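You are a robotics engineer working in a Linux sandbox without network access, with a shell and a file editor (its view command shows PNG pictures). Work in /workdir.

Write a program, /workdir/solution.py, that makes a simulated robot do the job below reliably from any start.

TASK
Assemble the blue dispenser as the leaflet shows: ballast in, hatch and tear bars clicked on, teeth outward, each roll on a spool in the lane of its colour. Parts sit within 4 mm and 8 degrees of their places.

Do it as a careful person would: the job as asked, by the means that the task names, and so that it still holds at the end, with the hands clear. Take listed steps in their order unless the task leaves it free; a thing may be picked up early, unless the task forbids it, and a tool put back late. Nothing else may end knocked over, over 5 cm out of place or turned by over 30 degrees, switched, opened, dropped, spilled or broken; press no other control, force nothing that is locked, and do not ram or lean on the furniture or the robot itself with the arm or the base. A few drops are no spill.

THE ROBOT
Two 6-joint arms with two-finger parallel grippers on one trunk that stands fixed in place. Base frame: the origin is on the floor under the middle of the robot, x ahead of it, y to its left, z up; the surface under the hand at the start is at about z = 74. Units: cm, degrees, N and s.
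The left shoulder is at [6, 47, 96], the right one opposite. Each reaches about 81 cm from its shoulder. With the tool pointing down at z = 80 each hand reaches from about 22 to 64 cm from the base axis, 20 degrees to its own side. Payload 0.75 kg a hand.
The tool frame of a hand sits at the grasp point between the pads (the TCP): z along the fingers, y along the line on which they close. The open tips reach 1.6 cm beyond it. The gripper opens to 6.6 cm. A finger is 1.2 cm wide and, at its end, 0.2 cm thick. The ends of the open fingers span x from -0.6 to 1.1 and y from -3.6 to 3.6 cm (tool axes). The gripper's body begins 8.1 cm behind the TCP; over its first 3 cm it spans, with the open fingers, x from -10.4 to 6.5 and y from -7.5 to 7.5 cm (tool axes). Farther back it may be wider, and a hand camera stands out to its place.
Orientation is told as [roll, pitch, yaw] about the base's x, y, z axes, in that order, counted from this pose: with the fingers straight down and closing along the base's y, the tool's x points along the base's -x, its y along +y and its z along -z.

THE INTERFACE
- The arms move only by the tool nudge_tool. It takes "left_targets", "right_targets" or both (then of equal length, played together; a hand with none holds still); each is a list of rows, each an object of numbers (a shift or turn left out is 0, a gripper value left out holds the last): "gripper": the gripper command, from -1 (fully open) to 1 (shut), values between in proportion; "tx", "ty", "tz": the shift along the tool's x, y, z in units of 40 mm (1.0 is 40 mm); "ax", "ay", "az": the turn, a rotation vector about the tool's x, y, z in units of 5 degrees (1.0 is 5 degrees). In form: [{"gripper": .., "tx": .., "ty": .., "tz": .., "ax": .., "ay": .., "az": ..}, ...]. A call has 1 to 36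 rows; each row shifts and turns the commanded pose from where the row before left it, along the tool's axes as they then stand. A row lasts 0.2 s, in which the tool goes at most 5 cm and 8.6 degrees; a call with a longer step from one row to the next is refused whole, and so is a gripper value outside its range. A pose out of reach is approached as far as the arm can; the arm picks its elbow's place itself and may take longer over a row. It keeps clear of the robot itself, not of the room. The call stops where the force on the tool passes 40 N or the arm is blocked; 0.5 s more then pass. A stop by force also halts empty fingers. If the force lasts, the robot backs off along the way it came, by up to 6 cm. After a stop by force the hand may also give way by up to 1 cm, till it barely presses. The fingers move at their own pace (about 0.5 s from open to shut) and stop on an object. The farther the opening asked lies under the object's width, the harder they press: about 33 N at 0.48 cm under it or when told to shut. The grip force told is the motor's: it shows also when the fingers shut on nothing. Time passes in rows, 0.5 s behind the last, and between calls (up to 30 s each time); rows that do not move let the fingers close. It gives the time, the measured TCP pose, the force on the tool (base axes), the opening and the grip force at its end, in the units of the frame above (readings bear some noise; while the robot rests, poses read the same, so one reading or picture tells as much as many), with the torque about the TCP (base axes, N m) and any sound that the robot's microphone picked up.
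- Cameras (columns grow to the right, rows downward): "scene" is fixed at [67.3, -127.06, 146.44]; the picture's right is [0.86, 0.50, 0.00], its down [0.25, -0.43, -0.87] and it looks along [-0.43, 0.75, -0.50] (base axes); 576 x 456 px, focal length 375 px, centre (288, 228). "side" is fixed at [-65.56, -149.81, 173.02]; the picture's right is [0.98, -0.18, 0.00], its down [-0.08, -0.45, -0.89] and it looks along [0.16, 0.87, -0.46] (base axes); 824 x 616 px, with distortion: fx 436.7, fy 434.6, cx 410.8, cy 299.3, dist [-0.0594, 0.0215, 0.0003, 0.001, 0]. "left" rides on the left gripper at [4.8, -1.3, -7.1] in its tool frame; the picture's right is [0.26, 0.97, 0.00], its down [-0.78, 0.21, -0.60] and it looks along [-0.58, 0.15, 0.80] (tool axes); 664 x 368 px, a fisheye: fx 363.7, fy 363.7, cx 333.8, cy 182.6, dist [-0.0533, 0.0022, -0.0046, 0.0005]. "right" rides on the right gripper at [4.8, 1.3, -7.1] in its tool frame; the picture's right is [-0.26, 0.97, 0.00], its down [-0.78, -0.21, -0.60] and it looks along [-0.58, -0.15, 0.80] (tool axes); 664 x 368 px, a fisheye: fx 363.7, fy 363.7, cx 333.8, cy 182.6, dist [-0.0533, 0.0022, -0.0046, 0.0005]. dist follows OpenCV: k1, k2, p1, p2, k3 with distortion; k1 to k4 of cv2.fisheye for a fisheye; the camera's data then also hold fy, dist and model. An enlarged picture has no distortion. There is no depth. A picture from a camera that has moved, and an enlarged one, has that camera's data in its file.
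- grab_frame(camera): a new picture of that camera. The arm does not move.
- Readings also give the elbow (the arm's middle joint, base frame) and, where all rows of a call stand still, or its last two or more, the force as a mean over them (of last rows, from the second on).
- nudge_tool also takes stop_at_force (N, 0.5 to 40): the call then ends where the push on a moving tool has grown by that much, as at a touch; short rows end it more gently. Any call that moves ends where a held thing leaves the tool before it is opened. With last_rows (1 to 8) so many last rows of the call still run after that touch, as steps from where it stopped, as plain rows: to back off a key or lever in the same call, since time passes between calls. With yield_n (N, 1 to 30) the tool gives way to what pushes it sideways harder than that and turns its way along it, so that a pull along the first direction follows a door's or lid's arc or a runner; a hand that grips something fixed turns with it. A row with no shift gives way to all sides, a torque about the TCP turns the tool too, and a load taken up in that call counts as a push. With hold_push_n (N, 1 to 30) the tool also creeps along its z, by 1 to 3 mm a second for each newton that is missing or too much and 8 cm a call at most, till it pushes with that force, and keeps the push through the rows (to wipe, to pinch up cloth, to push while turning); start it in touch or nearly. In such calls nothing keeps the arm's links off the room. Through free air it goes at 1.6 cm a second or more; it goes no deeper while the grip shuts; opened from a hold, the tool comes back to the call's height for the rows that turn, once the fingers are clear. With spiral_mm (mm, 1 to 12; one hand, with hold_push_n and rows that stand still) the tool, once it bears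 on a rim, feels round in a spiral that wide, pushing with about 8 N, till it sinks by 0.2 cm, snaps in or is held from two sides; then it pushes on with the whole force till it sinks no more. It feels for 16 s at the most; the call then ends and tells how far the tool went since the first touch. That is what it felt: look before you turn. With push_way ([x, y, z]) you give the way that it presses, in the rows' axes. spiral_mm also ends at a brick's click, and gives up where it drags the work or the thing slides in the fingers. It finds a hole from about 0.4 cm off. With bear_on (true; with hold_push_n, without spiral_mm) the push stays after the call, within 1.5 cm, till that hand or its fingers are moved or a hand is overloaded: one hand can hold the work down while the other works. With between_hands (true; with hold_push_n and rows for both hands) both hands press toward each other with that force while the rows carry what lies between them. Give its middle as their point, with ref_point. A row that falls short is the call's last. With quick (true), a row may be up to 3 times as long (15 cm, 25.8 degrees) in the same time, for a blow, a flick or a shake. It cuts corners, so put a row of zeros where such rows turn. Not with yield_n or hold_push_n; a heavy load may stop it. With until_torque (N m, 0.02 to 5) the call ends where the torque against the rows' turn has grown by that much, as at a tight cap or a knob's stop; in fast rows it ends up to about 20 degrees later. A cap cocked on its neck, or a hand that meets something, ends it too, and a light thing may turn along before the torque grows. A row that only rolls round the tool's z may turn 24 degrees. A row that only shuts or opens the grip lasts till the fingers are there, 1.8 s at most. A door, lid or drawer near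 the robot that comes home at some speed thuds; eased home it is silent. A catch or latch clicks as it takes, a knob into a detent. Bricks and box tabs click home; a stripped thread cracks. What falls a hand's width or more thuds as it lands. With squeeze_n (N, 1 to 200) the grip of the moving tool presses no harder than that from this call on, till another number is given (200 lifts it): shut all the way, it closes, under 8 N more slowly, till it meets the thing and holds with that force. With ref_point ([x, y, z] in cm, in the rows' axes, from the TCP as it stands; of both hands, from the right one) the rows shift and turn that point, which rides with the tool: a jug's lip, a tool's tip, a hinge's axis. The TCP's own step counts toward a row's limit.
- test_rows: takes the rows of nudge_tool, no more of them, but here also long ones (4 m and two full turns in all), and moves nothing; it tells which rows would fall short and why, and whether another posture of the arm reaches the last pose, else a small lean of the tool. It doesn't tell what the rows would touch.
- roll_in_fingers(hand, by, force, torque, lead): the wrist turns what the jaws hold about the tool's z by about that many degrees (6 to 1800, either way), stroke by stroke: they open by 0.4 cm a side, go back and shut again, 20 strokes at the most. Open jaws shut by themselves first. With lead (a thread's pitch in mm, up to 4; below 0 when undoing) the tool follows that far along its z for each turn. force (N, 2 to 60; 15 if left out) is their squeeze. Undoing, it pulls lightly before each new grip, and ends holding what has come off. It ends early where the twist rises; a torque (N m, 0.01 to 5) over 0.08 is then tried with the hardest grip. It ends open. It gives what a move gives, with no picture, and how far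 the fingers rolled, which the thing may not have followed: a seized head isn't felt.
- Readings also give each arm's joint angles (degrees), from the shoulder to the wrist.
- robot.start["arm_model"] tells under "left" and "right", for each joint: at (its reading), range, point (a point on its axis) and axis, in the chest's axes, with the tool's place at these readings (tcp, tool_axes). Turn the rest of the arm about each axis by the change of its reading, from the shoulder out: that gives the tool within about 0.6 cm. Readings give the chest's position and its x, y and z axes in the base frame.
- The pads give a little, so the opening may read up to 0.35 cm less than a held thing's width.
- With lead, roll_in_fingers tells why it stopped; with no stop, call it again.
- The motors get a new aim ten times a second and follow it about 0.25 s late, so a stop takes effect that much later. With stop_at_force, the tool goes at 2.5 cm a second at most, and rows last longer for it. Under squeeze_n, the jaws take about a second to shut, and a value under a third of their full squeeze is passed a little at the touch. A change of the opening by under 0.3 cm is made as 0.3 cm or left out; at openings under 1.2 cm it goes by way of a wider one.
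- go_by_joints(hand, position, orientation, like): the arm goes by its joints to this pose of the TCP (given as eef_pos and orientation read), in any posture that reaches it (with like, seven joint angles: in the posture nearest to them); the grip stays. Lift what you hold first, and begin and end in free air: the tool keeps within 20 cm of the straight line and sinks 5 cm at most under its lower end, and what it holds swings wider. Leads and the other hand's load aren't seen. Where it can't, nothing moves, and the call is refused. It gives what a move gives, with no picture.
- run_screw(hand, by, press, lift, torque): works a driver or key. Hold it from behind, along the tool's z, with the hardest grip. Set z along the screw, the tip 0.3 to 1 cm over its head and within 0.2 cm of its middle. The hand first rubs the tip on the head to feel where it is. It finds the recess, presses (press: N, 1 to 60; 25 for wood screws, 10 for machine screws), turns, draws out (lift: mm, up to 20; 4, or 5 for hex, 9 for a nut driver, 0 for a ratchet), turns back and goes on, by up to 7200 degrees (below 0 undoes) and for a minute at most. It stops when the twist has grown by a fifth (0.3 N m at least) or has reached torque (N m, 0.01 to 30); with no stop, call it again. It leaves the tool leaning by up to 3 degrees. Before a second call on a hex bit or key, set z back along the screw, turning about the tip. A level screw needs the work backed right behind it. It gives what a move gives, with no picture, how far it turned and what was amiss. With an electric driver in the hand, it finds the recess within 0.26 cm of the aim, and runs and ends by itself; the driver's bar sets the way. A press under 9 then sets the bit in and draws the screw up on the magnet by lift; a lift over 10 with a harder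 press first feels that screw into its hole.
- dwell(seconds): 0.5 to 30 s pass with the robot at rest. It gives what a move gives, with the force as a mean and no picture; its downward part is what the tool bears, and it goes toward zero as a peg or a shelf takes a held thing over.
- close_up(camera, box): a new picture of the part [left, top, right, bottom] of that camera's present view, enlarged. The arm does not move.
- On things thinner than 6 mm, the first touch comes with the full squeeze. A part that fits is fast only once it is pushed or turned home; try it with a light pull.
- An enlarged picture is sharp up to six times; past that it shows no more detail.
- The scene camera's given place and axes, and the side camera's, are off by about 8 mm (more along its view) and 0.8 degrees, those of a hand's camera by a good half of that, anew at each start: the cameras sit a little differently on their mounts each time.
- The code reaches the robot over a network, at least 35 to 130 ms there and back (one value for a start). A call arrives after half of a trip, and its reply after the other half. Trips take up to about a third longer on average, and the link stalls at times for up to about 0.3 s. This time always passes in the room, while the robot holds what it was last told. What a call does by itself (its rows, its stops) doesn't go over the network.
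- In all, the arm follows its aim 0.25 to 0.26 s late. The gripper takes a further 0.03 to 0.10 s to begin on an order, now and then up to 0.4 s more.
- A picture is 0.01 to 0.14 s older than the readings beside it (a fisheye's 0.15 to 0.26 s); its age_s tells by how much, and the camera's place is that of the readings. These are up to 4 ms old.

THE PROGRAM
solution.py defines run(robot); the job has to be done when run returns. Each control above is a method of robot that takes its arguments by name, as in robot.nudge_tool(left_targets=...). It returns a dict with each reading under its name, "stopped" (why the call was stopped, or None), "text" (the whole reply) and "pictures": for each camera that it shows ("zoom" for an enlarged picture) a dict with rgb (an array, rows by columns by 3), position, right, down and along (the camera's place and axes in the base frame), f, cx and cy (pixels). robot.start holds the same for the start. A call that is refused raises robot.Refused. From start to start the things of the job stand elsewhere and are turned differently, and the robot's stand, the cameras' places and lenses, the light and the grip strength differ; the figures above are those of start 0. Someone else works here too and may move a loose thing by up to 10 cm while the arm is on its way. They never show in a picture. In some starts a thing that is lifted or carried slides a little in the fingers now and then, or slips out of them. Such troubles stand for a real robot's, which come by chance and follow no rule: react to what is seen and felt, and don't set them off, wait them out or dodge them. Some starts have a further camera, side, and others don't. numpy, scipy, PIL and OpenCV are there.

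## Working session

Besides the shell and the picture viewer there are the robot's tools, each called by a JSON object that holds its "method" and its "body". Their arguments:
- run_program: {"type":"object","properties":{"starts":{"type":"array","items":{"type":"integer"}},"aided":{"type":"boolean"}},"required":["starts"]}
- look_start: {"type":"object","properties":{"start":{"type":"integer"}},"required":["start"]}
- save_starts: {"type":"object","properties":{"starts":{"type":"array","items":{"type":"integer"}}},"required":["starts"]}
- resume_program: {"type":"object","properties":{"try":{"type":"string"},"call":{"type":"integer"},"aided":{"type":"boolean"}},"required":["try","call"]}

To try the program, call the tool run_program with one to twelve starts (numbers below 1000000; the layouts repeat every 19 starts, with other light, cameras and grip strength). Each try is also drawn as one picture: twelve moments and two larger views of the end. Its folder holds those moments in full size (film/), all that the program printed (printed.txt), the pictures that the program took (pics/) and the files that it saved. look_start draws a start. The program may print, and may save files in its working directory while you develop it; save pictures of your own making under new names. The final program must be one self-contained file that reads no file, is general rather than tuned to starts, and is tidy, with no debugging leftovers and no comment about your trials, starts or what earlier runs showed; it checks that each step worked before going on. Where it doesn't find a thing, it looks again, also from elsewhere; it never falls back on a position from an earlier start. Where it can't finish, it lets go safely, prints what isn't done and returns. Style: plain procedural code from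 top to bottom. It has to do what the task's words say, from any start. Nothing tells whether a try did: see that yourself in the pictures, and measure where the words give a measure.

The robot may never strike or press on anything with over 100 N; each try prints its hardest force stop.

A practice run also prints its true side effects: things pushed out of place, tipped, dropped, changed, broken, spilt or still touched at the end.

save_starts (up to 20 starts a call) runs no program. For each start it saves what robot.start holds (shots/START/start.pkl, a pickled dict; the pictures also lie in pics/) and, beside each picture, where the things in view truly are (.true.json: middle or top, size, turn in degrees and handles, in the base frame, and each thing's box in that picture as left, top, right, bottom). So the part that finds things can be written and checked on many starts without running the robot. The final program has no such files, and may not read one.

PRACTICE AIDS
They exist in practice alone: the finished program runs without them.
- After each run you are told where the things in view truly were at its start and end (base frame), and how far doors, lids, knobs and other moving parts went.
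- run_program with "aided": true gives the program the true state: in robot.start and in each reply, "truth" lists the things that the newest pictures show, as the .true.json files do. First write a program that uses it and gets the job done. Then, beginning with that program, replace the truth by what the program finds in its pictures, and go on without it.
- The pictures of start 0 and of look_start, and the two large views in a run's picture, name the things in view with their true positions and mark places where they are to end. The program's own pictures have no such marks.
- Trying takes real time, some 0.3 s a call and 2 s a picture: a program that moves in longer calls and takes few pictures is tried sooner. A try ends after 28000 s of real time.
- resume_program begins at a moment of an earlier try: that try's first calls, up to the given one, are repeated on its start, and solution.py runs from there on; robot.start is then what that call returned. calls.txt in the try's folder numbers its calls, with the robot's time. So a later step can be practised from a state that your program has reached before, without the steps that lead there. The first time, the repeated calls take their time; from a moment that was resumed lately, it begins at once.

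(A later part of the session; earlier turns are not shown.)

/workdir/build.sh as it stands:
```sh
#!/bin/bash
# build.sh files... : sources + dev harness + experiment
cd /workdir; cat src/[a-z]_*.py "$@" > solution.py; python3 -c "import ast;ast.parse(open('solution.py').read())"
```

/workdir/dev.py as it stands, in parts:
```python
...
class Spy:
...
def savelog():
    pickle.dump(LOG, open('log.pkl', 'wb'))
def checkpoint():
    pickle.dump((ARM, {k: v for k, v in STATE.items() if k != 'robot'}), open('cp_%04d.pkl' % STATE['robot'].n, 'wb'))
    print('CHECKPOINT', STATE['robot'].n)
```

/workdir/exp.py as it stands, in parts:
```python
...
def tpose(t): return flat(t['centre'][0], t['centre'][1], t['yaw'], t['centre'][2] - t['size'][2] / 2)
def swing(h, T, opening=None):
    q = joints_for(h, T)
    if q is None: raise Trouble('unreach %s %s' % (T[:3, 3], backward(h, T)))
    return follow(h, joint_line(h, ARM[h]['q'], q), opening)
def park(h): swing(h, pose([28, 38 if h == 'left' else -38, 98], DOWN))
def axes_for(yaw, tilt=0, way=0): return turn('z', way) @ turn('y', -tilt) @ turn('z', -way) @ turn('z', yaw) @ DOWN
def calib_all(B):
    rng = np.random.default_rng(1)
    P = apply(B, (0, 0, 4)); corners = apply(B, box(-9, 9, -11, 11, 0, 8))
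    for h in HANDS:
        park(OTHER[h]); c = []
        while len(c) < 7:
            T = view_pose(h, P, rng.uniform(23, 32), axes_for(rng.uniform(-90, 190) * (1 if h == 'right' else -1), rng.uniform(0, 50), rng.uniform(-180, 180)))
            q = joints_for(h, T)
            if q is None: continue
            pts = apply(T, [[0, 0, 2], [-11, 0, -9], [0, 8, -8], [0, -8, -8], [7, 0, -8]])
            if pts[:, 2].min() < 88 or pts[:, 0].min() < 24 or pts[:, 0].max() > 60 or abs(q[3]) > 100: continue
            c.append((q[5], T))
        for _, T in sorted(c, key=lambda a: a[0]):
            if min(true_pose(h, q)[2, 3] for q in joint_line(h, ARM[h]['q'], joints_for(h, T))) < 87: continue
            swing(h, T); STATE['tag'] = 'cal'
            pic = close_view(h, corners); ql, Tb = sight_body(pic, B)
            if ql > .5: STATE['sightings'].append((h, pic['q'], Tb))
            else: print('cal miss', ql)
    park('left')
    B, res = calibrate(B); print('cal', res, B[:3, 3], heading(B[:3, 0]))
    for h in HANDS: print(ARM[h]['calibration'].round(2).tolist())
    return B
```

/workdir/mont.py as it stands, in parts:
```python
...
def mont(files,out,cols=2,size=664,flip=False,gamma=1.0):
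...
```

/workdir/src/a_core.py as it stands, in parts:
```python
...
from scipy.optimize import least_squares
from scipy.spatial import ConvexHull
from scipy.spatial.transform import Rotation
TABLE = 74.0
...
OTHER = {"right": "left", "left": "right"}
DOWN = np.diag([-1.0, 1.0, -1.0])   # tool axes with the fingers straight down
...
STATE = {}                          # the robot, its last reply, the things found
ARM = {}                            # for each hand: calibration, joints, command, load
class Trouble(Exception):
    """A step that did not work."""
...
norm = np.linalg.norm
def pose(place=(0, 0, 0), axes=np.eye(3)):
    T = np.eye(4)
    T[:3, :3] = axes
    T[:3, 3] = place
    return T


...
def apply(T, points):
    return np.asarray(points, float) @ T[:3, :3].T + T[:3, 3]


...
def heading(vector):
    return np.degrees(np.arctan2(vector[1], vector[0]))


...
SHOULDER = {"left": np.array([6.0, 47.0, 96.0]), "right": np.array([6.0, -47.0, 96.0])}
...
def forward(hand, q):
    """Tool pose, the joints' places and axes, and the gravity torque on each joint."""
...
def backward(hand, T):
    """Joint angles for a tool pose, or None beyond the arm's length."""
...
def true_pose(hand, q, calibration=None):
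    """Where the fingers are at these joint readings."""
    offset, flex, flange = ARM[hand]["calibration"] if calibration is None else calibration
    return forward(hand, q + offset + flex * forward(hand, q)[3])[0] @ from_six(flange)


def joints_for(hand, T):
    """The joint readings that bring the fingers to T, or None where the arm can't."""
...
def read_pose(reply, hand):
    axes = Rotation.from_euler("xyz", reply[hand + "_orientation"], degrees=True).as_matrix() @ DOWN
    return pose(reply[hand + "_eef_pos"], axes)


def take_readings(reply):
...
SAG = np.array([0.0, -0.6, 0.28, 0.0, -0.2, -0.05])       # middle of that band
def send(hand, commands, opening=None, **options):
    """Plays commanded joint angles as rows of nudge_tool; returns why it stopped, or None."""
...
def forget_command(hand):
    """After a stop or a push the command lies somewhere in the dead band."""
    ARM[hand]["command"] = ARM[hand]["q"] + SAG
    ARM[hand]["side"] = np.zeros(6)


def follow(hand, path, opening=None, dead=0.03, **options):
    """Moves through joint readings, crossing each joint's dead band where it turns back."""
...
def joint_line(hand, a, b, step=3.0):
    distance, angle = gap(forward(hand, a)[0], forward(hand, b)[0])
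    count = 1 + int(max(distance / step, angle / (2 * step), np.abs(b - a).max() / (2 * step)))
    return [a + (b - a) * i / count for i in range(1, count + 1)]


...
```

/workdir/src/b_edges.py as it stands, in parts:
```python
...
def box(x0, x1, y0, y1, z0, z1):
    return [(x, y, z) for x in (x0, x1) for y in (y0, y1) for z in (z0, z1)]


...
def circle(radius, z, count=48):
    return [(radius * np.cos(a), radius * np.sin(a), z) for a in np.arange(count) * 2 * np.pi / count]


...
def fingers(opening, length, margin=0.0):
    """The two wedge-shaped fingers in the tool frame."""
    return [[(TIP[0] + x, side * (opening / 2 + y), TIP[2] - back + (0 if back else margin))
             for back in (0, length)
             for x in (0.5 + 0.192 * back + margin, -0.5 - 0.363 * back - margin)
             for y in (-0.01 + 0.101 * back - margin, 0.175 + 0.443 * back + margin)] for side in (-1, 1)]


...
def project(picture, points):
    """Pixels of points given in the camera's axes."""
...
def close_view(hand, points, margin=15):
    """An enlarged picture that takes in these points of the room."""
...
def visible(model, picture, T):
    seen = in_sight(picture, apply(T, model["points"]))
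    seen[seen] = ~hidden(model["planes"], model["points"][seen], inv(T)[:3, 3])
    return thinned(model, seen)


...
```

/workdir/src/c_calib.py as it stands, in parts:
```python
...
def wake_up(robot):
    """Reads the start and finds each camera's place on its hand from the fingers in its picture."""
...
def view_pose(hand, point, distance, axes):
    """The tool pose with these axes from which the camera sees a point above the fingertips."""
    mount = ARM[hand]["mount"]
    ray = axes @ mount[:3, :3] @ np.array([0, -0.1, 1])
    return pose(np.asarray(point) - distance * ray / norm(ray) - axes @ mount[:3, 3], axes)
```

```bash
cd /workdir && cat > ld.py <<'E'
import glob,pickle,sys
for f in sorted(glob.glob('/workdir/src/[a-z]_*.py')): exec(open(f).read())
np.set_printoptions(precision=2,suppress=True,linewidth=220)
from mont import mont
def rundir(n,s=None): return sorted(glob.glob(f'/workdir/runs/{int(n):03d}_start{"*" if s is None else s}'))[0]
def load(n,s=None): return pickle.load(open(rundir(n,s)+'/log.pkl','rb'))
def pic(e):
    p=dict(e['pic']);p['rgb']=cv2.imdecode(p['png'],1);p['maps']={}
    p['smooth']=cv2.GaussianBlur(np.sqrt(p['rgb'].astype(np.float32)+10),(0,0),0.8);return p
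def bgr(p,g=0.8): return np.ascontiguousarray((255*(p['rgb'][...,::-1]/255.)**g).astype(np.uint8))
def draw(m,p,T,img=None,col=(0,0,255)):
    a=bgr(p) if img is None else img
    s=visible(m,p,T)
    if len(s['points']):
        for u,v in project(p,apply(T,s['points'])): cv2.circle(a,(int(round(u)),int(round(v))),1,col,-1)
    return a
E
python3 - <<'E'
exec(open('ld.py').read())
L=load(9);prev=None
for e in L:
    if e['kind']=='pic':
        if e['n']>31: print('   PIC',[t['centre'] for t in e['truth'] if 'weight' in t['name']])
        continue
    if e['n']<32 or e['n']>100: continue
    q=backward('right',read_pose(e['r'],'right'));a=e['arm']['right']
    if prev is not None: print(e['n'],len(e['kw']['right_targets']) if 'right_targets' in e['kw'] else 0,e['r']['right_eef_pos'],'dc',a['command']-prev[0],'dq',q-prev[1],'lag',a['command']-q)
    prev=(a['command'],q)
E
```

```text
33 4 [28.19, -33.73, 86.15] dc [ -0.69   6.22   6.03  -0.71 -13.31  -0.27] dq [ -0.31   6.18   5.92  -0.4  -13.29  -0.45] lag [-0.02  0.71  0.42 -0.8  -0.25  0.59]
34 2 [28.07, -33.68, 85.97] dc [-0.06  0.04  0.12  0.7   0.    0.68] dq [-0.17  0.2   0.24  0.69 -0.34  0.07] lag [ 0.1   0.55  0.3  -0.8   0.09  1.19]
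35 2 [28.15, -33.7, 86.62] dc [ 0.44 -2.56 -0.87 -0.78  1.11  0.  ] dq [ 0.26 -1.25 -0.22 -0.68  0.86  0.62] lag [ 0.28 -0.75 -0.35 -0.9   0.35  0.58]
36 2 [28.05, -33.75, 86.06] dc [-0.37  2.73  0.78  0.41 -1.01 -1.08] dq [ 0.02  1.03  0.24  0.   -0.66 -0.39] lag [-0.12  0.95  0.19 -0.49  0.   -0.12]
37 2 [28.06, -33.73, 85.98] dc [-0.17  0.07 -0.72  0.18  0.5  -0.12] dq [ 0.03  0.33 -0.18 -0.    0.15  0.03] lag [-0.31  0.68 -0.35 -0.3   0.35 -0.27]
38 2 [28.14, -33.77, 86.27] dc [-0.2  -1.95  0.59  0.19  0.   -0.15] dq [-0.47 -0.77  0.16  0.51 -0.06 -1.  ] lag [-0.04 -0.49  0.08 -0.63  0.42  0.58]
39 2 [28.05, -33.74, 86.05] dc [ 0.5   1.83 -0.59 -0.55  0.    1.51] dq [ 0.44  0.58 -0.11 -0.49  0.1   1.57] lag [ 0.02  0.77 -0.4  -0.69  0.32  0.52]
   PIC [[34.5, -32.2, 75.0]]
41 19 [31.12, -39.85, 90.37] dc [ -19.4   -18.33    9.21    8.67  -11.18 -105.9 ] dq [ -19.31  -16.82    8.61    9.06  -10.58 -105.82] lag [-0.07 -0.75  0.2  -1.08 -0.28  0.43]
42 4 [31.24, -39.78, 84.44] dc [  0.21  12.06   5.69   5.57 -16.48  -6.72] dq [  0.36  10.72   5.83   6.34 -17.04  -7.55] lag [-0.23  0.59  0.06 -1.86  0.27  1.26]
43 2 [31.06, -39.99, 84.36] dc [-0.45  0.06 -0.62 -0.98  0.91  1.17] dq [-0.26  0.11 -0.21 -1.14  1.01  1.11] lag [-0.42  0.54 -0.35 -1.7   0.17  1.32]
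44 2 [31.22, -39.98, 84.4] dc [-0.03 -1.33  0.5   0.57 -0.79 -0.52] dq [-0.09  0.05 -0.03  0.43 -0.4  -0.07] lag [-0.36 -0.83  0.18 -1.56 -0.21  0.87]
   PIC [[34.5, -32.2, 75.0]]
46 36 [28.62, -29.03, 91.51] dc [ 31.38  -6.83 -11.81 -23.26  17.6  209.84] dq [ 31.1   -7.35 -10.99 -24.28  16.97 210.51] lag [-0.08 -0.31 -0.65 -0.53  0.42  0.21]
47 4 [28.8, -28.56, 85.58] dc [  0.1   11.32   5.57  -3.44 -14.92   4.32] dq [  0.51  10.23   4.55  -4.48 -14.31   5.51] lag [-0.5   0.78  0.37  0.51 -0.2  -0.97]
48 2 [28.5, -28.84, 85.28] dc [-0.6  -1.47  0.59  1.24 -0.25 -1.57] dq [-0.68 -0.06  0.73  2.16 -0.53 -2.3 ] lag [-0.41 -0.63  0.23 -0.41  0.08 -0.25]
49 2 [28.62, -28.94, 85.39] dc [ 0.42 -0.13 -0.58 -1.74  0.65  1.74] dq [ 0.31 -0.18  0.01 -2.1   0.19  2.03] lag [-0.3  -0.59 -0.36 -0.04  0.55 -0.54]
50 2 [28.52, -28.86, 85.37] dc [-0.17  1.32 -0.15  1.43  0.09 -1.31] dq [ 0.01  0.01 -0.02  0.87  0.03 -0.56] lag [-0.49  0.72 -0.49  0.52  0.61 -1.28]
51 2 [28.57, -28.8, 85.39] dc [-0.05  0.03 -0.13  0.12  0.   -0.36] dq [ 0.    0.08 -0.14  0.08  0.02 -0.49] lag [-0.54  0.68 -0.48  0.56  0.58 -1.15]
   PIC [[34.5, -32.2, 75.0]]
53 19 [32.63, -31.24, 93.92] dc [ -13.21   19.46  -43.04   14.03   68.01 -104.12] dq [ -13.57   19.44  -43.14   14.85   68.31 -105.25] lag [-0.17  0.69 -0.38 -0.27  0.28 -0.02]
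54 4 [32.92, -31.31, 87.82] dc [  0.5    5.54   5.24  -1.33 -10.96   1.57] dq [  0.32   5.63   4.55  -1.06 -10.62   1.21] lag [ 0.01  0.6   0.31 -0.55 -0.06  0.34]
55 2 [32.63, -31.25, 87.73] dc [ 0.05 -1.37  0.26  0.77  0.53 -0.92] dq [ 0.01 -0.02  0.38  0.54 -0.   -0.77] lag [ 0.04 -0.75  0.19 -0.32  0.48  0.19]
56 2 [32.63, -31.35, 87.78] dc [ 0.03 -0.07 -0.55 -0.61  0.1   0.82] dq [ 0.02  0.03 -0.09 -0.29  0.3   0.7 ] lag [ 0.06 -0.85 -0.27 -0.64  0.27  0.32]
57 2 [32.76, -31.3, 87.85] dc [ 0.   -0.1   0.    0.   -0.64 -0.45] dq [ 0.06 -0.05 -0.19 -0.15 -0.06 -0.11] lag [-0.01 -0.9  -0.09 -0.49 -0.31 -0.02]
   PIC [[34.5, -32.2, 75.0]]
59 7 [32.63, -31.37, 92.6] dc [ 0.   -4.71 -3.77  0.    8.92  0.46] dq [-0.02 -4.46 -3.47  0.02  8.34  0.02] lag [ 0.02 -1.16 -0.39 -0.51  0.27  0.42]
60 6 [42.38, -21.96, 92.37] dc [  4.96   8.41 -14.38  -0.76 -18.77  -0.34] dq [  4.88   6.52 -14.07  -0.73 -18.51  -0.02] lag [ 0.09  0.74 -0.7  -0.55  0.01  0.11]
61 4 [42.66, -21.8, 86.28] dc [ 0.05  5.28  5.06  0.   -9.4  -0.05] dq [ 0.01  5.13  4.34 -0.01 -9.57  0.01] lag [ 0.13  0.89  0.02 -0.54  0.19  0.05]
62 2 [42.39, -21.88, 86.03] dc [0.06 0.15 0.27 0.   0.61 0.  ] dq [ 0.12  0.37 -0.06 -0.04  0.7  -0.04] lag [ 0.06  0.67  0.36 -0.49  0.1   0.09]
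63 2 [42.36, -21.94, 85.9] dc [-0.2  -1.49  0.33  0.   -0.88  0.  ] dq [-0.04 -0.04  0.35  0.01 -0.41 -0.05] lag [-0.09 -0.78  0.34 -0.5  -0.37  0.15]
64 2 [42.43, -21.92, 85.78] dc [ 0.   -0.18  0.    0.   -0.11  0.  ] dq [ 0.01  0.05  0.17 -0.1  -0.52 -0.05] lag [-0.1  -1.01  0.17 -0.4   0.04  0.2 ]
65 2 [42.28, -21.9, 85.93] dc [-0.03 -0.23 -0.64  0.45  0.84  0.  ] dq [-0.   -0.03 -0.27  0.32  0.8   0.07] lag [-0.13 -1.21 -0.21 -0.27  0.08  0.13]
66 2 [42.34, -21.86, 85.93] dc [-0.03 -0.2   0.48 -0.43 -0.75  0.  ] dq [ 0.04 -0.06  0.09 -0.1  -0.33 -0.02] lag [-0.21 -1.35  0.18 -0.6  -0.33  0.15]
67 2 [42.5, -21.92, 85.91] dc [-0.07 -0.14  0.   -0.09  0.    0.  ] dq [-0.14  0.06 -0.07 -0.1  -0.2   0.01] lag [-0.14 -1.55  0.25 -0.58 -0.13  0.14]
   PIC [[34.5, -32.2, 75.0]]
69 17 [46.01, -27.83, 90.49] dc [-10.06 -14.21  15.09   4.09 -20.62 -92.55] dq [-10.15 -14.42  15.17   4.59 -20.73 -93.13] lag [-0.05 -1.34  0.17 -1.09 -0.02  0.72]
70 4 [46.1, -27.93, 84.96] dc [  0.23   8.02   3.78   0.36 -10.23  -0.86] dq [  0.13   5.77   4.06   0.35 -10.35  -0.78] lag [ 0.04  0.91 -0.11 -1.07  0.1   0.64]
71 2 [45.96, -28.03, 84.21] dc [-0.18  0.98 -0.67  0.    0.51  0.  ] dq [-0.04  1.09 -0.26 -0.08  0.37 -0.02] lag [-0.1   0.8  -0.52 -0.99  0.24  0.66]
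72 2 [45.99, -27.92, 84.27] dc [ 0.   -1.39  0.    0.09 -0.6   0.  ] dq [ 0.02  0.01 -0.13  0.4   0.05 -0.35] lag [-0.11 -0.59 -0.39 -1.3  -0.4   1.01]
73 2 [46.17, -27.96, 84.28] dc [ 0.   -0.12  0.51 -0.61 -0.3   0.6 ] dq [ 0.01  0.01  0.08 -0.54 -0.64  0.56] lag [-0.12 -0.72  0.04 -1.37 -0.07  1.05]
74 2 [46.07, -28.01, 84.22] dc [-0.03 -0.13  0.    0.46  0.68 -0.5 ] dq [-0.07 -0.01  0.12  0.26  0.12 -0.36] lag [-0.08 -0.84 -0.08 -1.17  0.5   0.9 ]
75 2 [45.97, -27.98, 84.27] dc [ 0.18 -0.12 -0.52  0.    0.22  0.  ] dq [ 0.09  0.03 -0.33 -0.16  0.88  0.46] lag [ 0.01 -0.98 -0.27 -1.01 -0.17  0.45]
76 2 [46.16, -27.94, 84.31] dc [-0.18 -0.15  0.58  0.13 -1.16 -0.37] dq [-0.03 -0.02  0.12  0.05 -0.79 -0.21] lag [-0.14 -1.11  0.2  -0.93 -0.54  0.28]
   PIC [[34.5, -32.2, 75.0]]
78 32 [42.47, -17.02, 91.12] dc [ 16.79  -2.97 -11.78  -9.23  14.31 182.98] dq [ 16.63  -2.81 -11.06  -9.98  13.42 183.35] lag [ 0.02 -1.28 -0.53 -0.19  0.35 -0.09]
79 3 [42.57, -16.54, 86.22] dc [ 0.    6.89  4.31  0.25 -9.85  0.6 ] dq [ 0.07  4.85  3.39  0.4  -9.19  0.42] lag [-0.05  0.76  0.39 -0.34 -0.31  0.09]
80 2 [42.4, -16.77, 85.37] dc [-0.17  0.76  0.49 -0.57 -0.26  0.18] dq [ 0.06  0.82  0.39 -0.57 -0.33  0.28] lag [-0.28  0.7   0.49 -0.33 -0.24 -0.01]
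81 2 [42.31, -16.92, 85.21] dc [-0.1  -1.34  0.1   0.42  0.48  0.  ] dq [-0.17  0.05  0.21  0.43  0.06 -0.22] lag [-0.21 -0.69  0.39 -0.35  0.18  0.21]
82 2 [42.29, -16.89, 85.21] dc [ 0.21 -0.11 -0.53 -0.42  0.    0.  ] dq [ 0.02  0.01 -0.02  0.1   0.02  0.06] lag [-0.02 -0.81 -0.13 -0.86  0.16  0.15]
83 2 [42.32, -16.95, 85.21] dc [ 0.05 -0.12 -0.09 -0.32  0.    0.  ] dq [ 0.01  0.   -0.02 -0.34  0.09 -0.1 ] lag [ 0.03 -0.93 -0.19 -0.84  0.08  0.25]
84 2 [42.37, -16.91, 85.26] dc [ 0.05 -0.12 -0.07  0.   -0.5   0.16] dq [-0.01 -0.03 -0.01  0.02 -0.16 -0.03] lag [ 0.09 -1.02 -0.25 -0.87 -0.27  0.44]
85 2 [42.37, -16.91, 85.26] dc [ 0.06 -0.09 -0.06  0.    0.43  0.19] dq [0. 0. 0. 0. 0. 0.] lag [ 0.15 -1.11 -0.31 -0.87  0.16  0.63]
   PIC [[34.5, -32.2, 75.0]]
87 36 [44.16, -29.02, 84.09] dc [ -37.6    -0.28   15.35   73.69   11.12 -234.7 ] dq [ -32.42   -0.03   12.92   64.48    9.8  -205.18] lag [ -5.03  -1.35   2.12   8.34   1.49 -28.89]
88 6 [45.4, -30.9, 84.86] dc [0. 0. 0. 0. 0. 0.] dq [ -4.73  -0.02   2.04   9.5    1.55 -29.47] lag [-0.3  -1.33  0.09 -1.16 -0.06  0.58]
89 4 [45.71, -31.08, 79.35] dc [ -0.32  10.8   -0.61   9.13  -3.3  -13.16] dq [ -0.26   9.06  -0.21   9.04  -2.59 -12.94] lag [-0.36  0.4  -0.3  -1.06 -0.78  0.35]
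90 2 [45.7, -31.21, 78.97] dc [-0.06  0.46  0.    0.1  -0.35 -0.22] dq [-0.    0.41 -0.    0.07 -0.53 -0.15] lag [-0.41  0.45 -0.3  -1.04 -0.6   0.28]
   PIC [[34.5, -32.2, 75.0]]
92 36 [35.74, -25.96, 77.92] dc [  58.78   -8.39   -6.66 -143.76    4.89  294.24] dq [  40.54   -4.63   -4.8  -100.88    2.49  205.44] lag [ 17.83  -3.31  -2.16 -43.92   1.8   89.08]
93 16 [38.5, -15.83, 85.17] dc [0. 0. 0. 0. 0. 0.] dq [ 17.46  -2.2   -1.92 -43.2    1.51  88.4 ] lag [ 0.37 -1.1  -0.24 -0.72  0.29  0.68]
94 4 [38.26, -15.4, 80.04] dc [ 0.64  9.9   0.61 -7.89 -3.01 12.12] dq [ 0.82  7.91  0.11 -7.95 -2.38 12.03] lag [ 0.19  0.89  0.26 -0.67 -0.34  0.77]
95 2 [38.19, -15.54, 79.32] dc [-0.31  0.72  0.07  0.   -0.27  0.  ] dq [-0.03  0.98  0.07 -0.64 -0.26  0.8 ] lag [-0.1   0.63  0.25 -0.03 -0.34 -0.02]
96 2 [38.2, -15.71, 79.19] dc [-0.15 -1.54  0.    0.89  0.   -0.92] dq [-0.24  0.02  0.01  0.6  -0.21 -0.77] lag [-0.01 -0.93  0.24  0.26 -0.14 -0.17]
97 2 [38.17, -15.76, 79.16] dc [ 0.22 -0.28  0.    0.09  0.56  0.  ] dq [0.03 0.04 0.02 0.1  0.11 0.13] lag [ 0.18 -1.25  0.22  0.26  0.32 -0.3 ]
98 2 [38.18, -15.71, 79.36] dc [ 0.06 -0.32  0.    0.    0.1   0.  ] dq [-0.01 -0.3  -0.05  0.35  0.02 -0.4 ] lag [ 0.25 -1.26  0.27 -0.1   0.4   0.1 ]
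99 2 [38.2, -15.75, 79.48] dc [ 0.07  0.    0.   -0.62  0.08  0.54] dq [ 0.13 -0.03  0.07 -0.39  0.46  0.34] lag [ 0.18 -1.24  0.2  -0.33  0.02  0.3 ]
100 2 [38.21, -15.44, 79.49] dc [-0.2   0.   -0.48  0.   -0.81  0.  ] dq [ 0.03  0.   -0.24 -0.04 -0.52 -0.01] lag [-0.04 -1.24 -0.04 -0.3  -0.28  0.32]
   PIC [[33.7, -32.8, 75.0]]
   PIC [[33.7, -32.8, 75.0]]
```

```bash
cd /workdir && python3 - <<'E'
exec(open('lib1.py').read())
from mont import mont
ims=[]
for s,cam in ((0,'scene'),(2,'scene'),(6,'scene'),(12,'scene')):
    d=pickle.load(open(f'shots/{s}/start.pkl','rb'));c=d['pictures'][cam]
    a=cv2.resize((255*(c['rgb'][...,::-1]/255.)**.55).astype(np.uint8),None,fx=2,fy=2,interpolation=cv2.INTER_CUBIC)
    for x0,x1,y,z,col in ((-22,16,57,83.3,(0,0,255)),):
        P=[(x0,-y,z),(x1,-y,z),(x1,y,z),(x0,y,z)]
        cv2.polylines(a,[(project(c,P)*2).astype(np.int32)],True,col,1)
    cv2.polylines(a,[(project(c,[(22,-70,74),(22,45,74),(80,45,74),(80,-70,74)])*2).astype(np.int32)],True,(0,255,0),1)
    ims.append(a)
mont(ims,'v/a.png',2,900)
E
```

```text
(no output)
```

View /workdir/v/a.png

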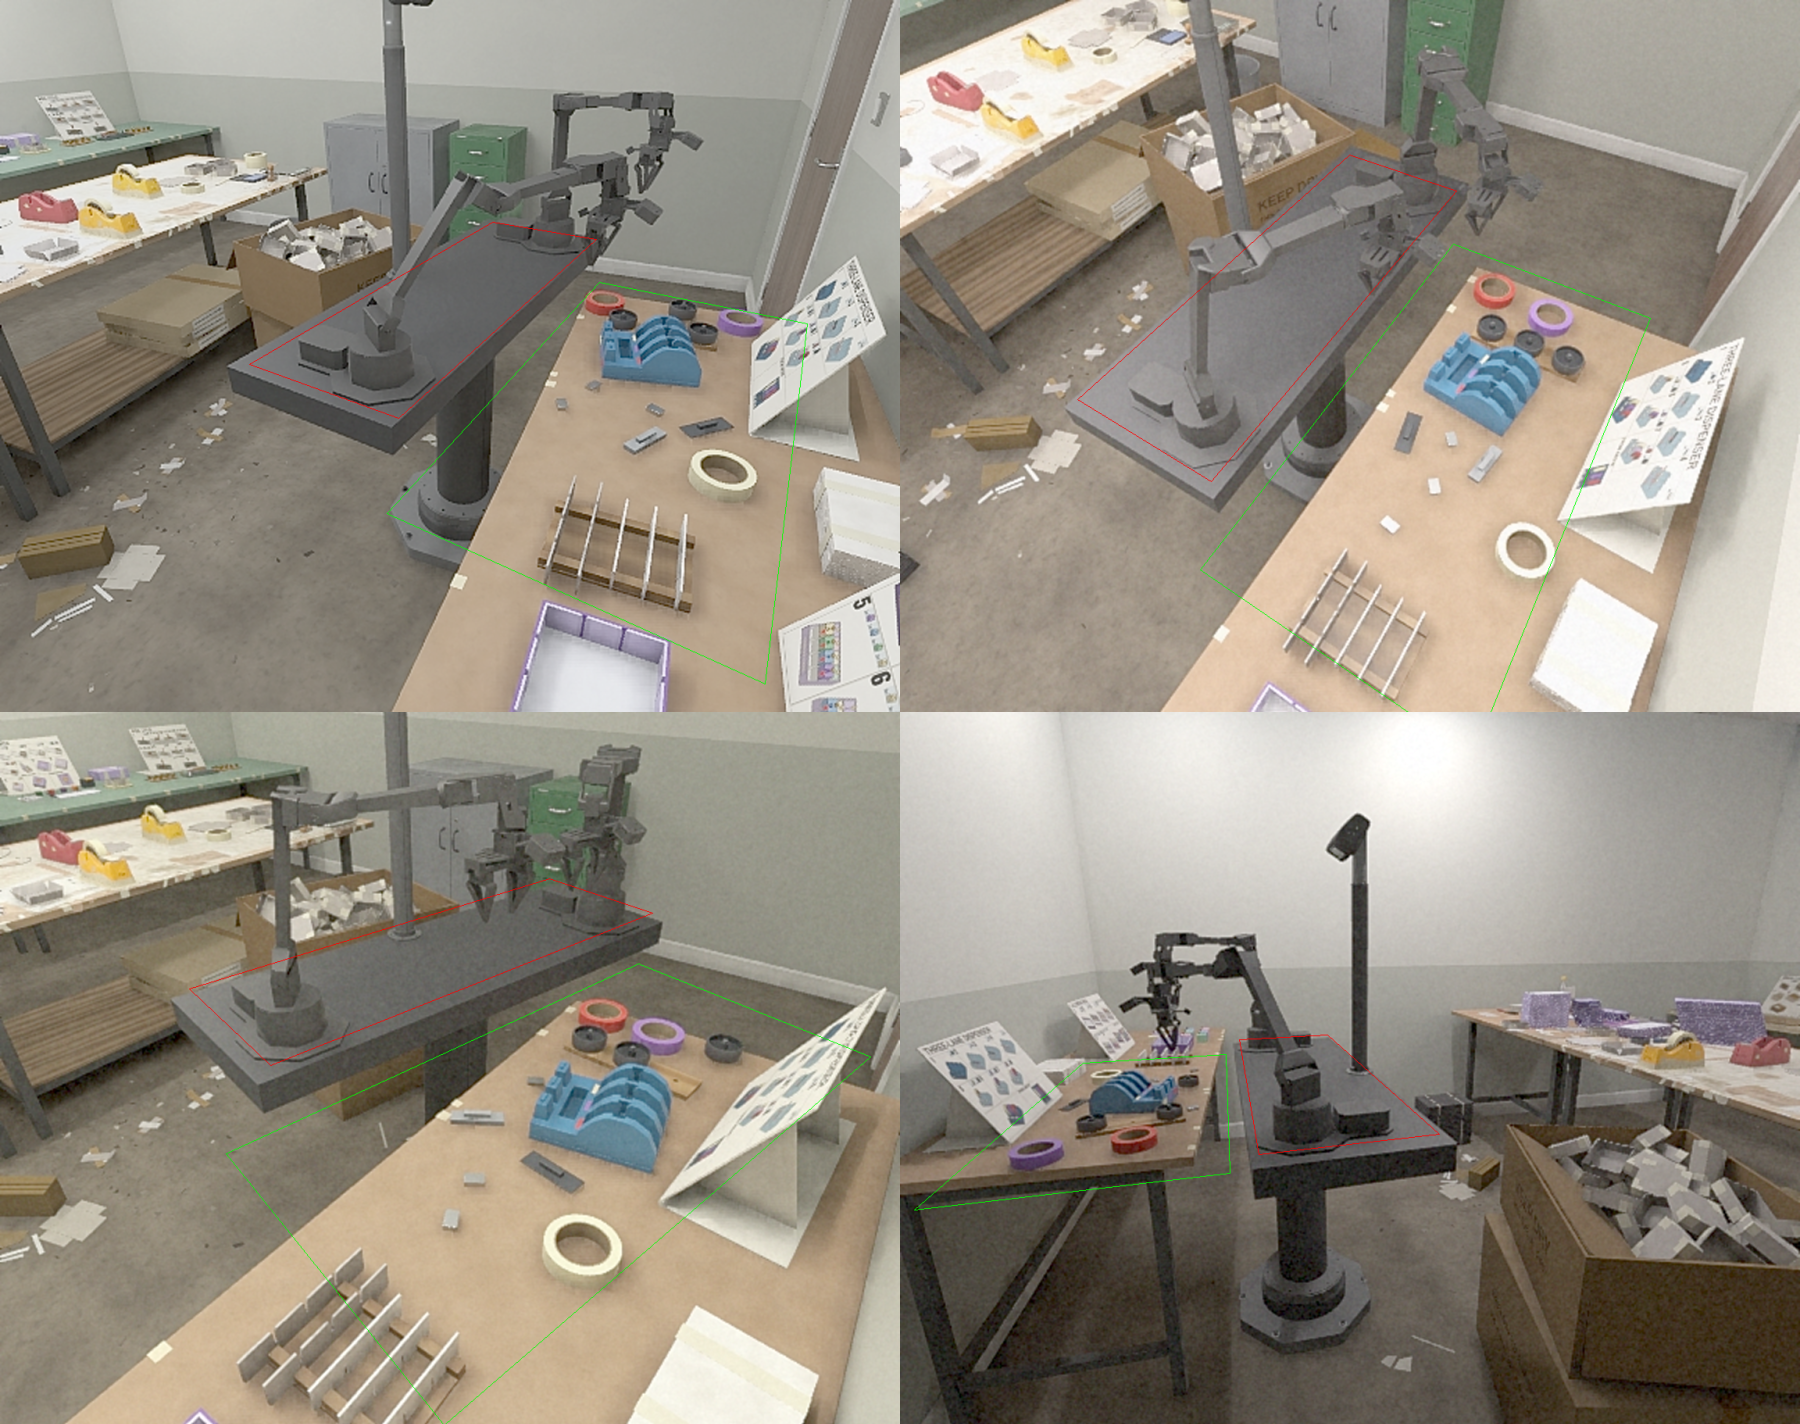

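```bash
cd /workdir/src && cat > d_room.py <<'E'

# ---------------------------------------------------------------- what stands on the table, and ways round it

CELL, CORNER, GRID = 0.5, np.array([0.0, -95.0]), (230, 360)
BULK = {"body": [(8.9, -10.75, -2.3, 3.8), (7.5, -10.75, -8.0, 8.2), (8.9, -2.4, -0.7, 6.8), (8.9, -0.7, 9.0, 9.2),
                 (8.9, 9.0, 10.75, 7.4)],
        "ballast": [(4.9, -1.4, 1.4, 2.1)], "hatch": [(5.4, -1.9, 1.9, 1.8)], "bar": [(1.7, -1.0, 1.0, 1.1)],
        "board": [(3.6, -14.0, 14.0, 1.2)]}
ROUND = {"roll": (5.4, 3.0), "spool": (3.75, 4.4)}


def lattice(x0, x1, y0, y1, z0, z1, step=2.0):
    sides = [np.linspace(a, b, 1 + int(np.ceil((b - a) / step))) for a, b in ((x0, x1), (y0, y1), (z0, z1))]
    return [p for p in itertools.product(*sides) if any(v in (side[0], side[-1]) for v, side in zip(p, sides))]


GRIPPER = np.array(lattice(-3.5, 3.5, -7.5, 7.5, -12, -8) + lattice(3.5, 6.5, -3, 3, -11, -6)
                   + lattice(-10.5, -3.5, -2.5, 2.5, -15, -9) + lattice(-3, 3, -4, 4, -22, -14, 3))


def cells(points):
    return np.clip(np.round((np.asarray(points)[..., :2] - CORNER) / CELL).astype(int), 0, np.array(GRID) - 1)


def hulls(thing):
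    """Corner points of the blocks that a thing fills, in its own frame."""
    if thing["kind"] in ROUND:
        radius, height = ROUND[thing["kind"]]
        return [circle(radius, 0, 16) + circle(radius, height, 16)]
    return [box(-half, half, y0, y1, 0, top) for half, y0, y1, top in BULK[thing["kind"]]]


def heights(margin, without=()):
    """How high the room is filled over each cell of the table, widened by a margin."""
    result = np.full(GRID, TABLE, np.float32)
    result[:int(18.5 / CELL)] = 83.5        # the robot's own platform
    result = np.maximum(result, STATE.get("clutter", TABLE))
    for thing in STATE["things"]:
        if any(thing is other for other in without) or thing.get("hand"):
            continue
        for corners in hulls(thing):
            points = apply(thing["T"], corners)
            mask = cv2.fillConvexPoly(np.zeros(GRID, np.uint8), cv2.convexHull(cells(points)[:, ::-1].astype(np.int32)), 1)
            result = np.where(mask, np.maximum(result, np.float32(points[:, 2].max())), result)
    size = 2 * int(round(margin / CELL)) + 1
    return cv2.dilate(result, cv2.getStructuringElement(cv2.MORPH_ELLIPSE, (size, size)))


def hand_points(opening, load=None):
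    """Points over the gripper, the fingers and a held thing, in the tool frame."""
    points = [GRIPPER] + [np.reshape(fingers(opening, back), (-1, 3)) for back in (1, 2, 3.5, 5)]
    points.append([(x, side * (opening / 2 + y), z) for x in (-3, 2.5) for y in (0.5, 2.6) for z in (-5, -7) for side in (-1, 1)])
    if load is not None:
        points += [apply(load["in_hand"], corners) for corners in hulls(load)]
    return np.vstack(points)


def arm_points(hand, q, points):
    """The hand's points in the room, and those of the forearm's underside."""
    offset = ARM[hand]["calibration"][0]
    T, places = forward(hand, q + offset)[:2]
    forearm = np.linspace(places[2], places[4], 8)
    return np.vstack([apply(T, points), forearm - (0, 0, 4), forearm + (0, 0, 2)])


def headroom(points, ground):
    return (points[:, 2] - ground[tuple(cells(points).T)]).min()


def route(hand, start, goal, opening):
    """Joint readings from start to goal that keep clear of the room and the other arm, or None."""
    own = hand_points(opening, ARM[hand]["holds"])
    other = ARM[OTHER[hand]]
    neighbour = cKDTree(arm_points(OTHER[hand], other["q"], hand_points(other["opening"], other["holds"])))
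    ground = heights(2.0)

    def room(q):
        points = arm_points(hand, q, own)
        return min(headroom(points, ground), neighbour.query(points, distance_upper_bound=9)[0].min() - 2)

    first, last = room(start), room(goal)

    def clear(path):
        for q in path:
            allowed = min(3.5, first - 0.3 + np.abs(q - start).max() / 8, last - 0.3 + np.abs(q - goal).max() / 8)
            if room(q) < allowed:
                return False
        return True

    def raised(q, height):
        T = true_pose(hand, q)
        inward = np.r_[(SHOULDER[hand] - T[:3, 3])[:2], 0]
        options = (joints_for(hand, pose(inward / norm(inward) * pull + (0, 0, height)) @ T) for pull in (0, 2, 5, 9))
        return next((option for option in options if option is not None), q)

    ways = [[]] + [[raised(start, up), raised(goal, over)] for up, over in ((4, 4), (8, 8), (13, 6), (6, 13), (14, 14), (20, 20))]
    for lean, height in itertools.product(((0, 80), (-20, 95), (10, 60)), (6, 12)):
        ways.append([raised(start, height)] + [np.r_[q[0], lean, q[3], 90, q[5]] for q in (start, goal)] + [raised(goal, height)])
    for way in ways:
        stops = [start] + way + [goal]
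        path = [q for a, b in zip(stops, stops[1:]) for q in joint_line(hand, a, b)]
        if clear(path):
            return path
    return None


def travel(hand, T, opening=None):
    """Brings the fingers to T through free air."""
    arm, goal = ARM[hand], joints_for(hand, T)
    if goal is None:
        raise Trouble("a pose is out of reach")
    for _ in range(3):
        path = route(hand, arm["q"], goal, max(arm["opening"], opening or 0))
        if path is None:
            raise Trouble("there is no free way for the %s arm" % hand)
        far = np.abs(path[-1] - path[max(0, len(path) - 4)]) > 1
        if not follow(hand, path + [goal], opening):
            arm["command"] = np.where(far, arm["q"] + SAG + arm["side"] * arm["slack"] / 2, arm["command"])
            return
    raise Trouble("the %s arm is held up on its way" % hand)


def park(hand):
    travel(hand, pose((29, np.sign(SHOULDER[hand][1]) * 42, 98), DOWN))

E
sed -i 's/from scipy.spatial import ConvexHull/from scipy.spatial import ConvexHull, cKDTree/' a_core.py
cd /workdir && python3 - <<'E'
s=open('exp.py').read()
s=s.replace("def park(h): swing(h, pose([28, 38 if h == 'left' else -38, 98], DOWN))\n","")
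s=s.replace("            if min(true_pose(h, q)[2, 3] for q in joint_line(h, ARM[h]['q'], joints_for(h, T))) < 87: continue\n            swing(h, T);","            travel(h, T);")
s+='''
KINDS = (('body', 'body'), ('weight', 'ballast'), ('hatch', 'hatch'), ('tear', 'bar'), ('board', 'board'), ('roll', 'roll'), ('axle', 'spool'))
def things_from_truth(tr):
    STATE['things'] = []
    for t in tr:
        k = [b for a, b in KINDS if a in t['name']]
        if k: STATE['things'].append(dict(kind=k[0], T=tpose(t), name=t['name']))
    X = np.arange(GRID[0])[:, None] * CELL + np.zeros(GRID); Y = np.arange(GRID[1])[None] * CELL + CORNER[1] + np.zeros(GRID)
    c = np.where(Y < -56, 82, TABLE)
    STATE['clutter'] = np.maximum(c, np.where((X > 70) & (Y > -20), TABLE + (X - 70) * 1.4, TABLE)).astype(np.float32)
def find(name): return [t for t in STATE['things'] if name in t['name']]
'''
open('exp.py','w').write(s)
E
cat > x1.py <<'E'
def run(robot):
    wake_up(Spy(robot)); things_from_truth(robot.start['truth'])
    try:
        B = find('body')[0]['T'] = calib_all(find('body')[0]['T']); checkpoint()
        h = 'right'; travel(h, pose([45, -25, 88], DOWN)); R = STATE['robot']
        for name, rows, n in (('zero', [{}], 8), ('zero6', [{}] * 6, 6), ('tiny', [{'tx': 1e-4}], 8), ('step', [{'tx': -.05, 'ty': .05, 'tz': .05}], 14), ('step+still', [{'tx': -.05, 'ty': .05, 'tz': .05}, {}, {}], 14)):
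            for i in range(n):
                r = R.nudge_tool(right_targets=rows); print(name, r['right_eef_pos'], r['right_orientation'], r['right_contact_force'])
        take_readings(r); forget_command(h)
        for h, names in (('right', ('tear', 'cream')), ('left', ('red', 'axle'))):
            for n in names:
                t = min(find(n), key=lambda t: norm(t['T'][:3, 3] - SHOULDER[h])); P = t['T'][:3, 3] + [0, 0, 1]
                az = heading(P - SHOULDER[h])
                for yaw, tilt, way in ((0, 0, 0), (80, 20, 0), (-80, 20, 0), (0, 30, 0), (60,45,40), (-60, 45, -40), (0,-25,0)):
                    T = view_pose(h, P, 17 if 'tear' in n else 21, axes_for(az + yaw, tilt, az + way))
                    if joints_for(h, T) is None or headroom(apply(T, hand_points(6.6)), heights(1)) < 1.5: continue
                    travel(h, T)
                    STATE['tag'] = (n, t); close_view(h, apply(t['T'], hulls(t)[0]), 10)
            park(h)
    finally: savelog()
E
./build.sh dev.py exp.py x1.py
```

```text
(no output)
```

{"method": "run_program", "body": {"starts": [9], "aided": true}}

```text
start 9: the program ran to its end; ended at 204 s after 115 calls; force stops 0; side effects: none; picture: runs/010_start9/film.png
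truly, at the start (base frame, cm): blue dispenser body middle [42.9, -0.1, 78.6], turned -83.0 degrees; axle spool middle [28.9, 14.5, 76.7], turned 93.0 degrees; cream stay tape roll middle [51.9, -40.3, 75.5], turned 179.0 degrees; axle spool middle [38.9, 15.1, 76.7], turned 93.0 degrees; purple stay tape roll middle [55.8, 32.3, 75.5], turned 149.0 degrees; axle spool middle [48.9, 15.7, 76.7], turned 93.0 degrees; red stay tape roll middle [29.7, 26.0, 75.5], turned -84.0 degrees; iron ballast weight middle [34.5, -32.2, 75.0], turned -164.0 degrees; steel tear bar middle [60.6, -16.8, 74.5], turned 140.0 degrees; steel tear bar middle [59.7, -7.8, 74.5], turned -27.0 degrees; steel tear bar middle [41.8, -23.7, 74.5], turned 71.0 degrees; black ballast hatch middle [48.6, -19.7, 74.9], turned 105.0 degrees; spool board middle [38.9, 15.1, 74.6], turned -87.0 degrees
truly, at the end (base frame, cm): blue dispenser body middle [42.9, -0.1, 78.6], turned -83.0 degrees; axle spool middle [28.9, 14.5, 76.7], turned 93.0 degrees; cream stay tape roll middle [51.9, -40.3, 75.5], turned 179.0 degrees; axle spool middle [38.9, 15.1, 76.7], turned 93.0 degrees; purple stay tape roll middle [55.8, 32.3, 75.5], turned 149.0 degrees; axle spool middle [48.9, 15.7, 76.7], turned 93.0 degrees; red stay tape roll middle [29.7, 26.0, 75.5], turned -84.0 degrees; iron ballast weight middle [34.5, -32.2, 75.0], turned -164.0 degrees; steel tear bar middle [60.6, -16.8, 74.5], turned 140.0 degrees; steel tear bar middle [59.7, -7.8, 74.5], turned -27.0 degrees; steel tear bar middle [41.8, -23.7, 74.5], turned 71.0 degrees; black ballast hatch middle [48.6, -19.7, 74.9], turned 105.0 degrees; long partition middle [42.3, -62.7, 76.8], turned -84.0 degrees; long partition middle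 [46.8, -62.2, 76.8], turned -84.0 degrees; short partition middle [51.3, -61.7, 76.8], turned -84.0 degrees; spool board middle [38.9, 15.1, 74.6], turned -87.0 degrees
] [0.5, 2.8, 2.8] [-10.5, -6.2, 1.7]
zero6 [44.73, -25.16, 87.61] [0.5, 2.8, 2.8] [-11.0, -5.6, 1.3]
zero6 [44.73, -25.16, 87.61] [0.5, 2.8, 2.8] [-9.9, -6.0, 1.2]
tiny [44.73, -25.16, 87.61] [0.5, 2.8, 2.8] [-8.5, -6.2, 0.9]
tiny [44.73, -25.16, 87.61] [0.5, 2.8, 2.8] [-11.2, -5.8, 1.7]
tiny [44.73, -25.16, 87.61] [0.5, 2.8, 2.8] [-10.1, -6.2, 0.8]
tiny [44.73, -25.16, 87.61] [0.5, 2.8, 2.8] [-10.4, -7.2, 1.5]
tiny [44.73, -25.16, 87.61] [0.5, 2.8, 2.8] [-9.2, -6.4, 0.6]
tiny [44.73, -25.16, 87.61] [0.5, 2.8, 2.8] [-10.0, -6.9, 1.0]
tiny [44.73, -25.16, 87.61] [0.5, 2.8, 2.8] [-10.2, -6.4, 0.8]
tiny [44.73, -25.16, 87.61] [0.5, 2.8, 2.8] [-9.5, -6.0, 1.0]
step [44.9, -25.01, 87.39] [0.5, 2.9, 2.7] [-9.6, -6.4, 1.2]
step [45.13, -24.77, 87.26] [0.5, 2.8, 2.7] [-10.9, -6.0, 2.1]
step [45.31, -24.55, 87.06] [0.5, 2.8, 2.7] [-10.1, -6.7, 0.8]
step [45.54, -24.4, 86.82] [0.5, 2.8, 2.7] [-11.0, -6.3, 0.8]
step [45.72, -24.16, 86.66] [0.5, 2.8, 2.7] [-10.8, -6.1, 0.8]
step [45.85, -23.96, 86.4] [0.5, 2.8, 2.7] [-9.9, -6.0, 1.3]
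step [46.1, -23.71, 86.17] [0.5, 2.7, 2.7] [-10.6, -6.5, 0.7]
step [46.26, -23.5, 85.96] [0.5, 2.8, 2.7] [-11.3, -6.4, 1.4]
step [46.48, -23.27, 85.75] [0.5, 2.7, 2.7] [-10.4, -7.1, 0.1]
step [46.72, -23.05, 85.57] [0.6, 2.6, 2.7] [-11.6, -6.6, 1.2]
step [46.86, -22.82, 85.34] [0.6, 2.6, 2.7] [-10.4, -7.5, 1.6]
step [47.04, -22.61, 85.09] [0.5, 2.6, 2.7] [-12.0, -7.2, 0.0]
step [47.24, -22.39, 84.91] [0.6, 2.5, 2.7] [-11.6, -7.5, 0.2]
step [47.49, -22.13, 84.72] [0.6, 2.5, 2.7] [-12.4, -7.8, 0.0]
step+still [47.65, -21.92, 84.48] [0.6, 2.5, 2.8] [-11.7, -7.7, 0.1]
step+still [47.77, -21.75, 84.28] [0.6, 2.5, 2.8] [-12.6, -8.8, 0.5]
step+still [48.08, -21.6, 84.06] [0.6, 2.5, 2.8] [-12.9, -8.8, -0.4]
step+still [48.25, -21.34, 83.85] [0.6, 2.5, 2.8] [-13.6, -8.2, 0.0]
step+still [48.42, -21.1, 83.7] [0.6, 2.5, 2.8] [-12.7, -7.2, -0.3]
step+still [48.58, -20.93, 83.43] [0.6, 2.5, 2.7] [-12.4, -8.9, 0.8]
step+still [48.76, -20.7, 83.2] [0.6, 2.6, 2.7] [-11.1, -6.9, 0.5]
step+still [48.94, -20.51, 83.03] [0.6, 2.6, 2.7] [-13.5, -9.0, 0.6]
step+still [49.17, -20.31, 82.76] [0.6, 2.5, 2.7] [-13.6, -8.5, 0.1]
step+still [49.34, -20.11, 82.58] [0.6, 2.5, 2.7] [-13.4, -7.8, 1.4]
step+still [49.54, -19.87, 82.4] [0.6, 2.5, 2.7] [-13.8, -8.9, 0.7]
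step+still [49.74, -19.65, 82.2] [0.6, 2.5, 2.7] [-14.4, -9.4, 0.9]
step+still [49.84, -19.47, 82.0] [0.6, 2.5, 2.7] [-14.1, -9.3, 0.5]
step+still [50.03, -19.26, 81.77] [0.5, 2.6, 2.7] [-13.4, -8.4, 0.7]
```

```bash
cd /workdir && head -22 runs/010_start9/printed.txt && cat > x2.py <<'E'
def run(robot):
    wake_up(Spy(robot)); things_from_truth(robot.start['truth'])
    try:
        h = 'right'; travel(h, pose([45, -25, 88], DOWN)); R = STATE['robot']; a = ARM[h]
        for j, d, n in ((4, .15, 8), (4, -.15, 10), (3, .15, 8), (3, -.15, 8), (0, .06, 8), (0, -.06, 8), (2, .12, 8), (2, -.12, 9), (1, .3, 8), (1, -.3, 10)):
            for i in range(n):
                q = a['q']; send(h, [a['command'] + d * np.eye(6)[j]])
                print(j + 1, d, 'dq', a['q'] - q, 'lag', a['command'] - a['q'], STATE['reply']['right_contact_force'], STATE['reply']['right_ft_torque'])
    finally: savelog()
E
./build.sh dev.py exp.py x2.py
```

```text
cal [0.36 2.51 0.44 1.02 0.89 1.45 0.75 0.84 1.04 0.85 0.86 1.02 1.25 2.78] [43.24 -0.11 73.95] -82.73127412504327
[[0.5, -0.02, 0.17, -1.0, -1.76, 4.11], [0.0, 0.01, 0.02, 0.44, 0.34, 0.0], [0.07, 0.0, 0.08, 0.24, -0.2, 0.0]]
[[1.12, -0.07, 0.1, -2.34, -0.1, 1.02], [0.0, -0.01, 0.02, 0.37, 0.34, 0.0], [0.07, -0.02, 0.14, -0.18, -0.11, 0.0]]
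CHECKPOINT 31
zero [44.73, -25.16, 87.61] [0.5, 2.8, 2.8] [-10.5, -5.6, 1.8]
zero [44.73, -25.16, 87.61] [0.5, 2.8, 2.8] [-10.7, -6.0, 1.0]
zero [44.73, -25.16, 87.61] [0.5, 2.8, 2.8] [-10.7, -6.1, 0.4]
zero [44.73, -25.16, 87.61] [0.5, 2.8, 2.8] [-10.5, -6.9, 1.7]
zero [44.73, -25.16, 87.61] [0.5, 2.8, 2.8] [-9.1, -5.9, 0.5]
zero [44.73, -25.16, 87.61] [0.5, 2.8, 2.8] [-9.9, -5.8, 1.4]
zero [44.73, -25.16, 87.61] [0.5, 2.8, 2.8] [-9.7, -6.7, 0.4]
zero [44.73, -25.16, 87.61] [0.5, 2.8, 2.8] [-10.4, -6.0, 1.2]
zero6 [44.73, -25.16, 87.61] [0.5, 2.8, 2.8] [-10.1, -6.4, 1.5]
zero6 [44.73, -25.16, 87.61] [0.5, 2.8, 2.8] [-10.3, -5.9, 1.6]
zero6 [44.73, -25.16, 87.61] [0.5, 2.8, 2.8] [-9.9, -6.2, 2.0]
zero6 [44.73, -25.16, 87.61] [0.5, 2.8, 2.8] [-10.5, -6.2, 1.7]
zero6 [44.73, -25.16, 87.61] [0.5, 2.8, 2.8] [-11.0, -5.6, 1.3]
zero6 [44.73, -25.16, 87.61] [0.5, 2.8, 2.8] [-9.9, -6.0, 1.2]
tiny [44.73, -25.16, 87.61] [0.5, 2.8, 2.8] [-8.5, -6.2, 0.9]
tiny [44.73, -25.16, 87.61] [0.5, 2.8, 2.8] [-11.2, -5.8, 1.7]
tiny [44.73, -25.16, 87.61] [0.5, 2.8, 2.8] [-10.1, -6.2, 0.8]
tiny [44.73, -25.16, 87.61] [0.5, 2.8, 2.8] [-10.4, -7.2, 1.5]
```

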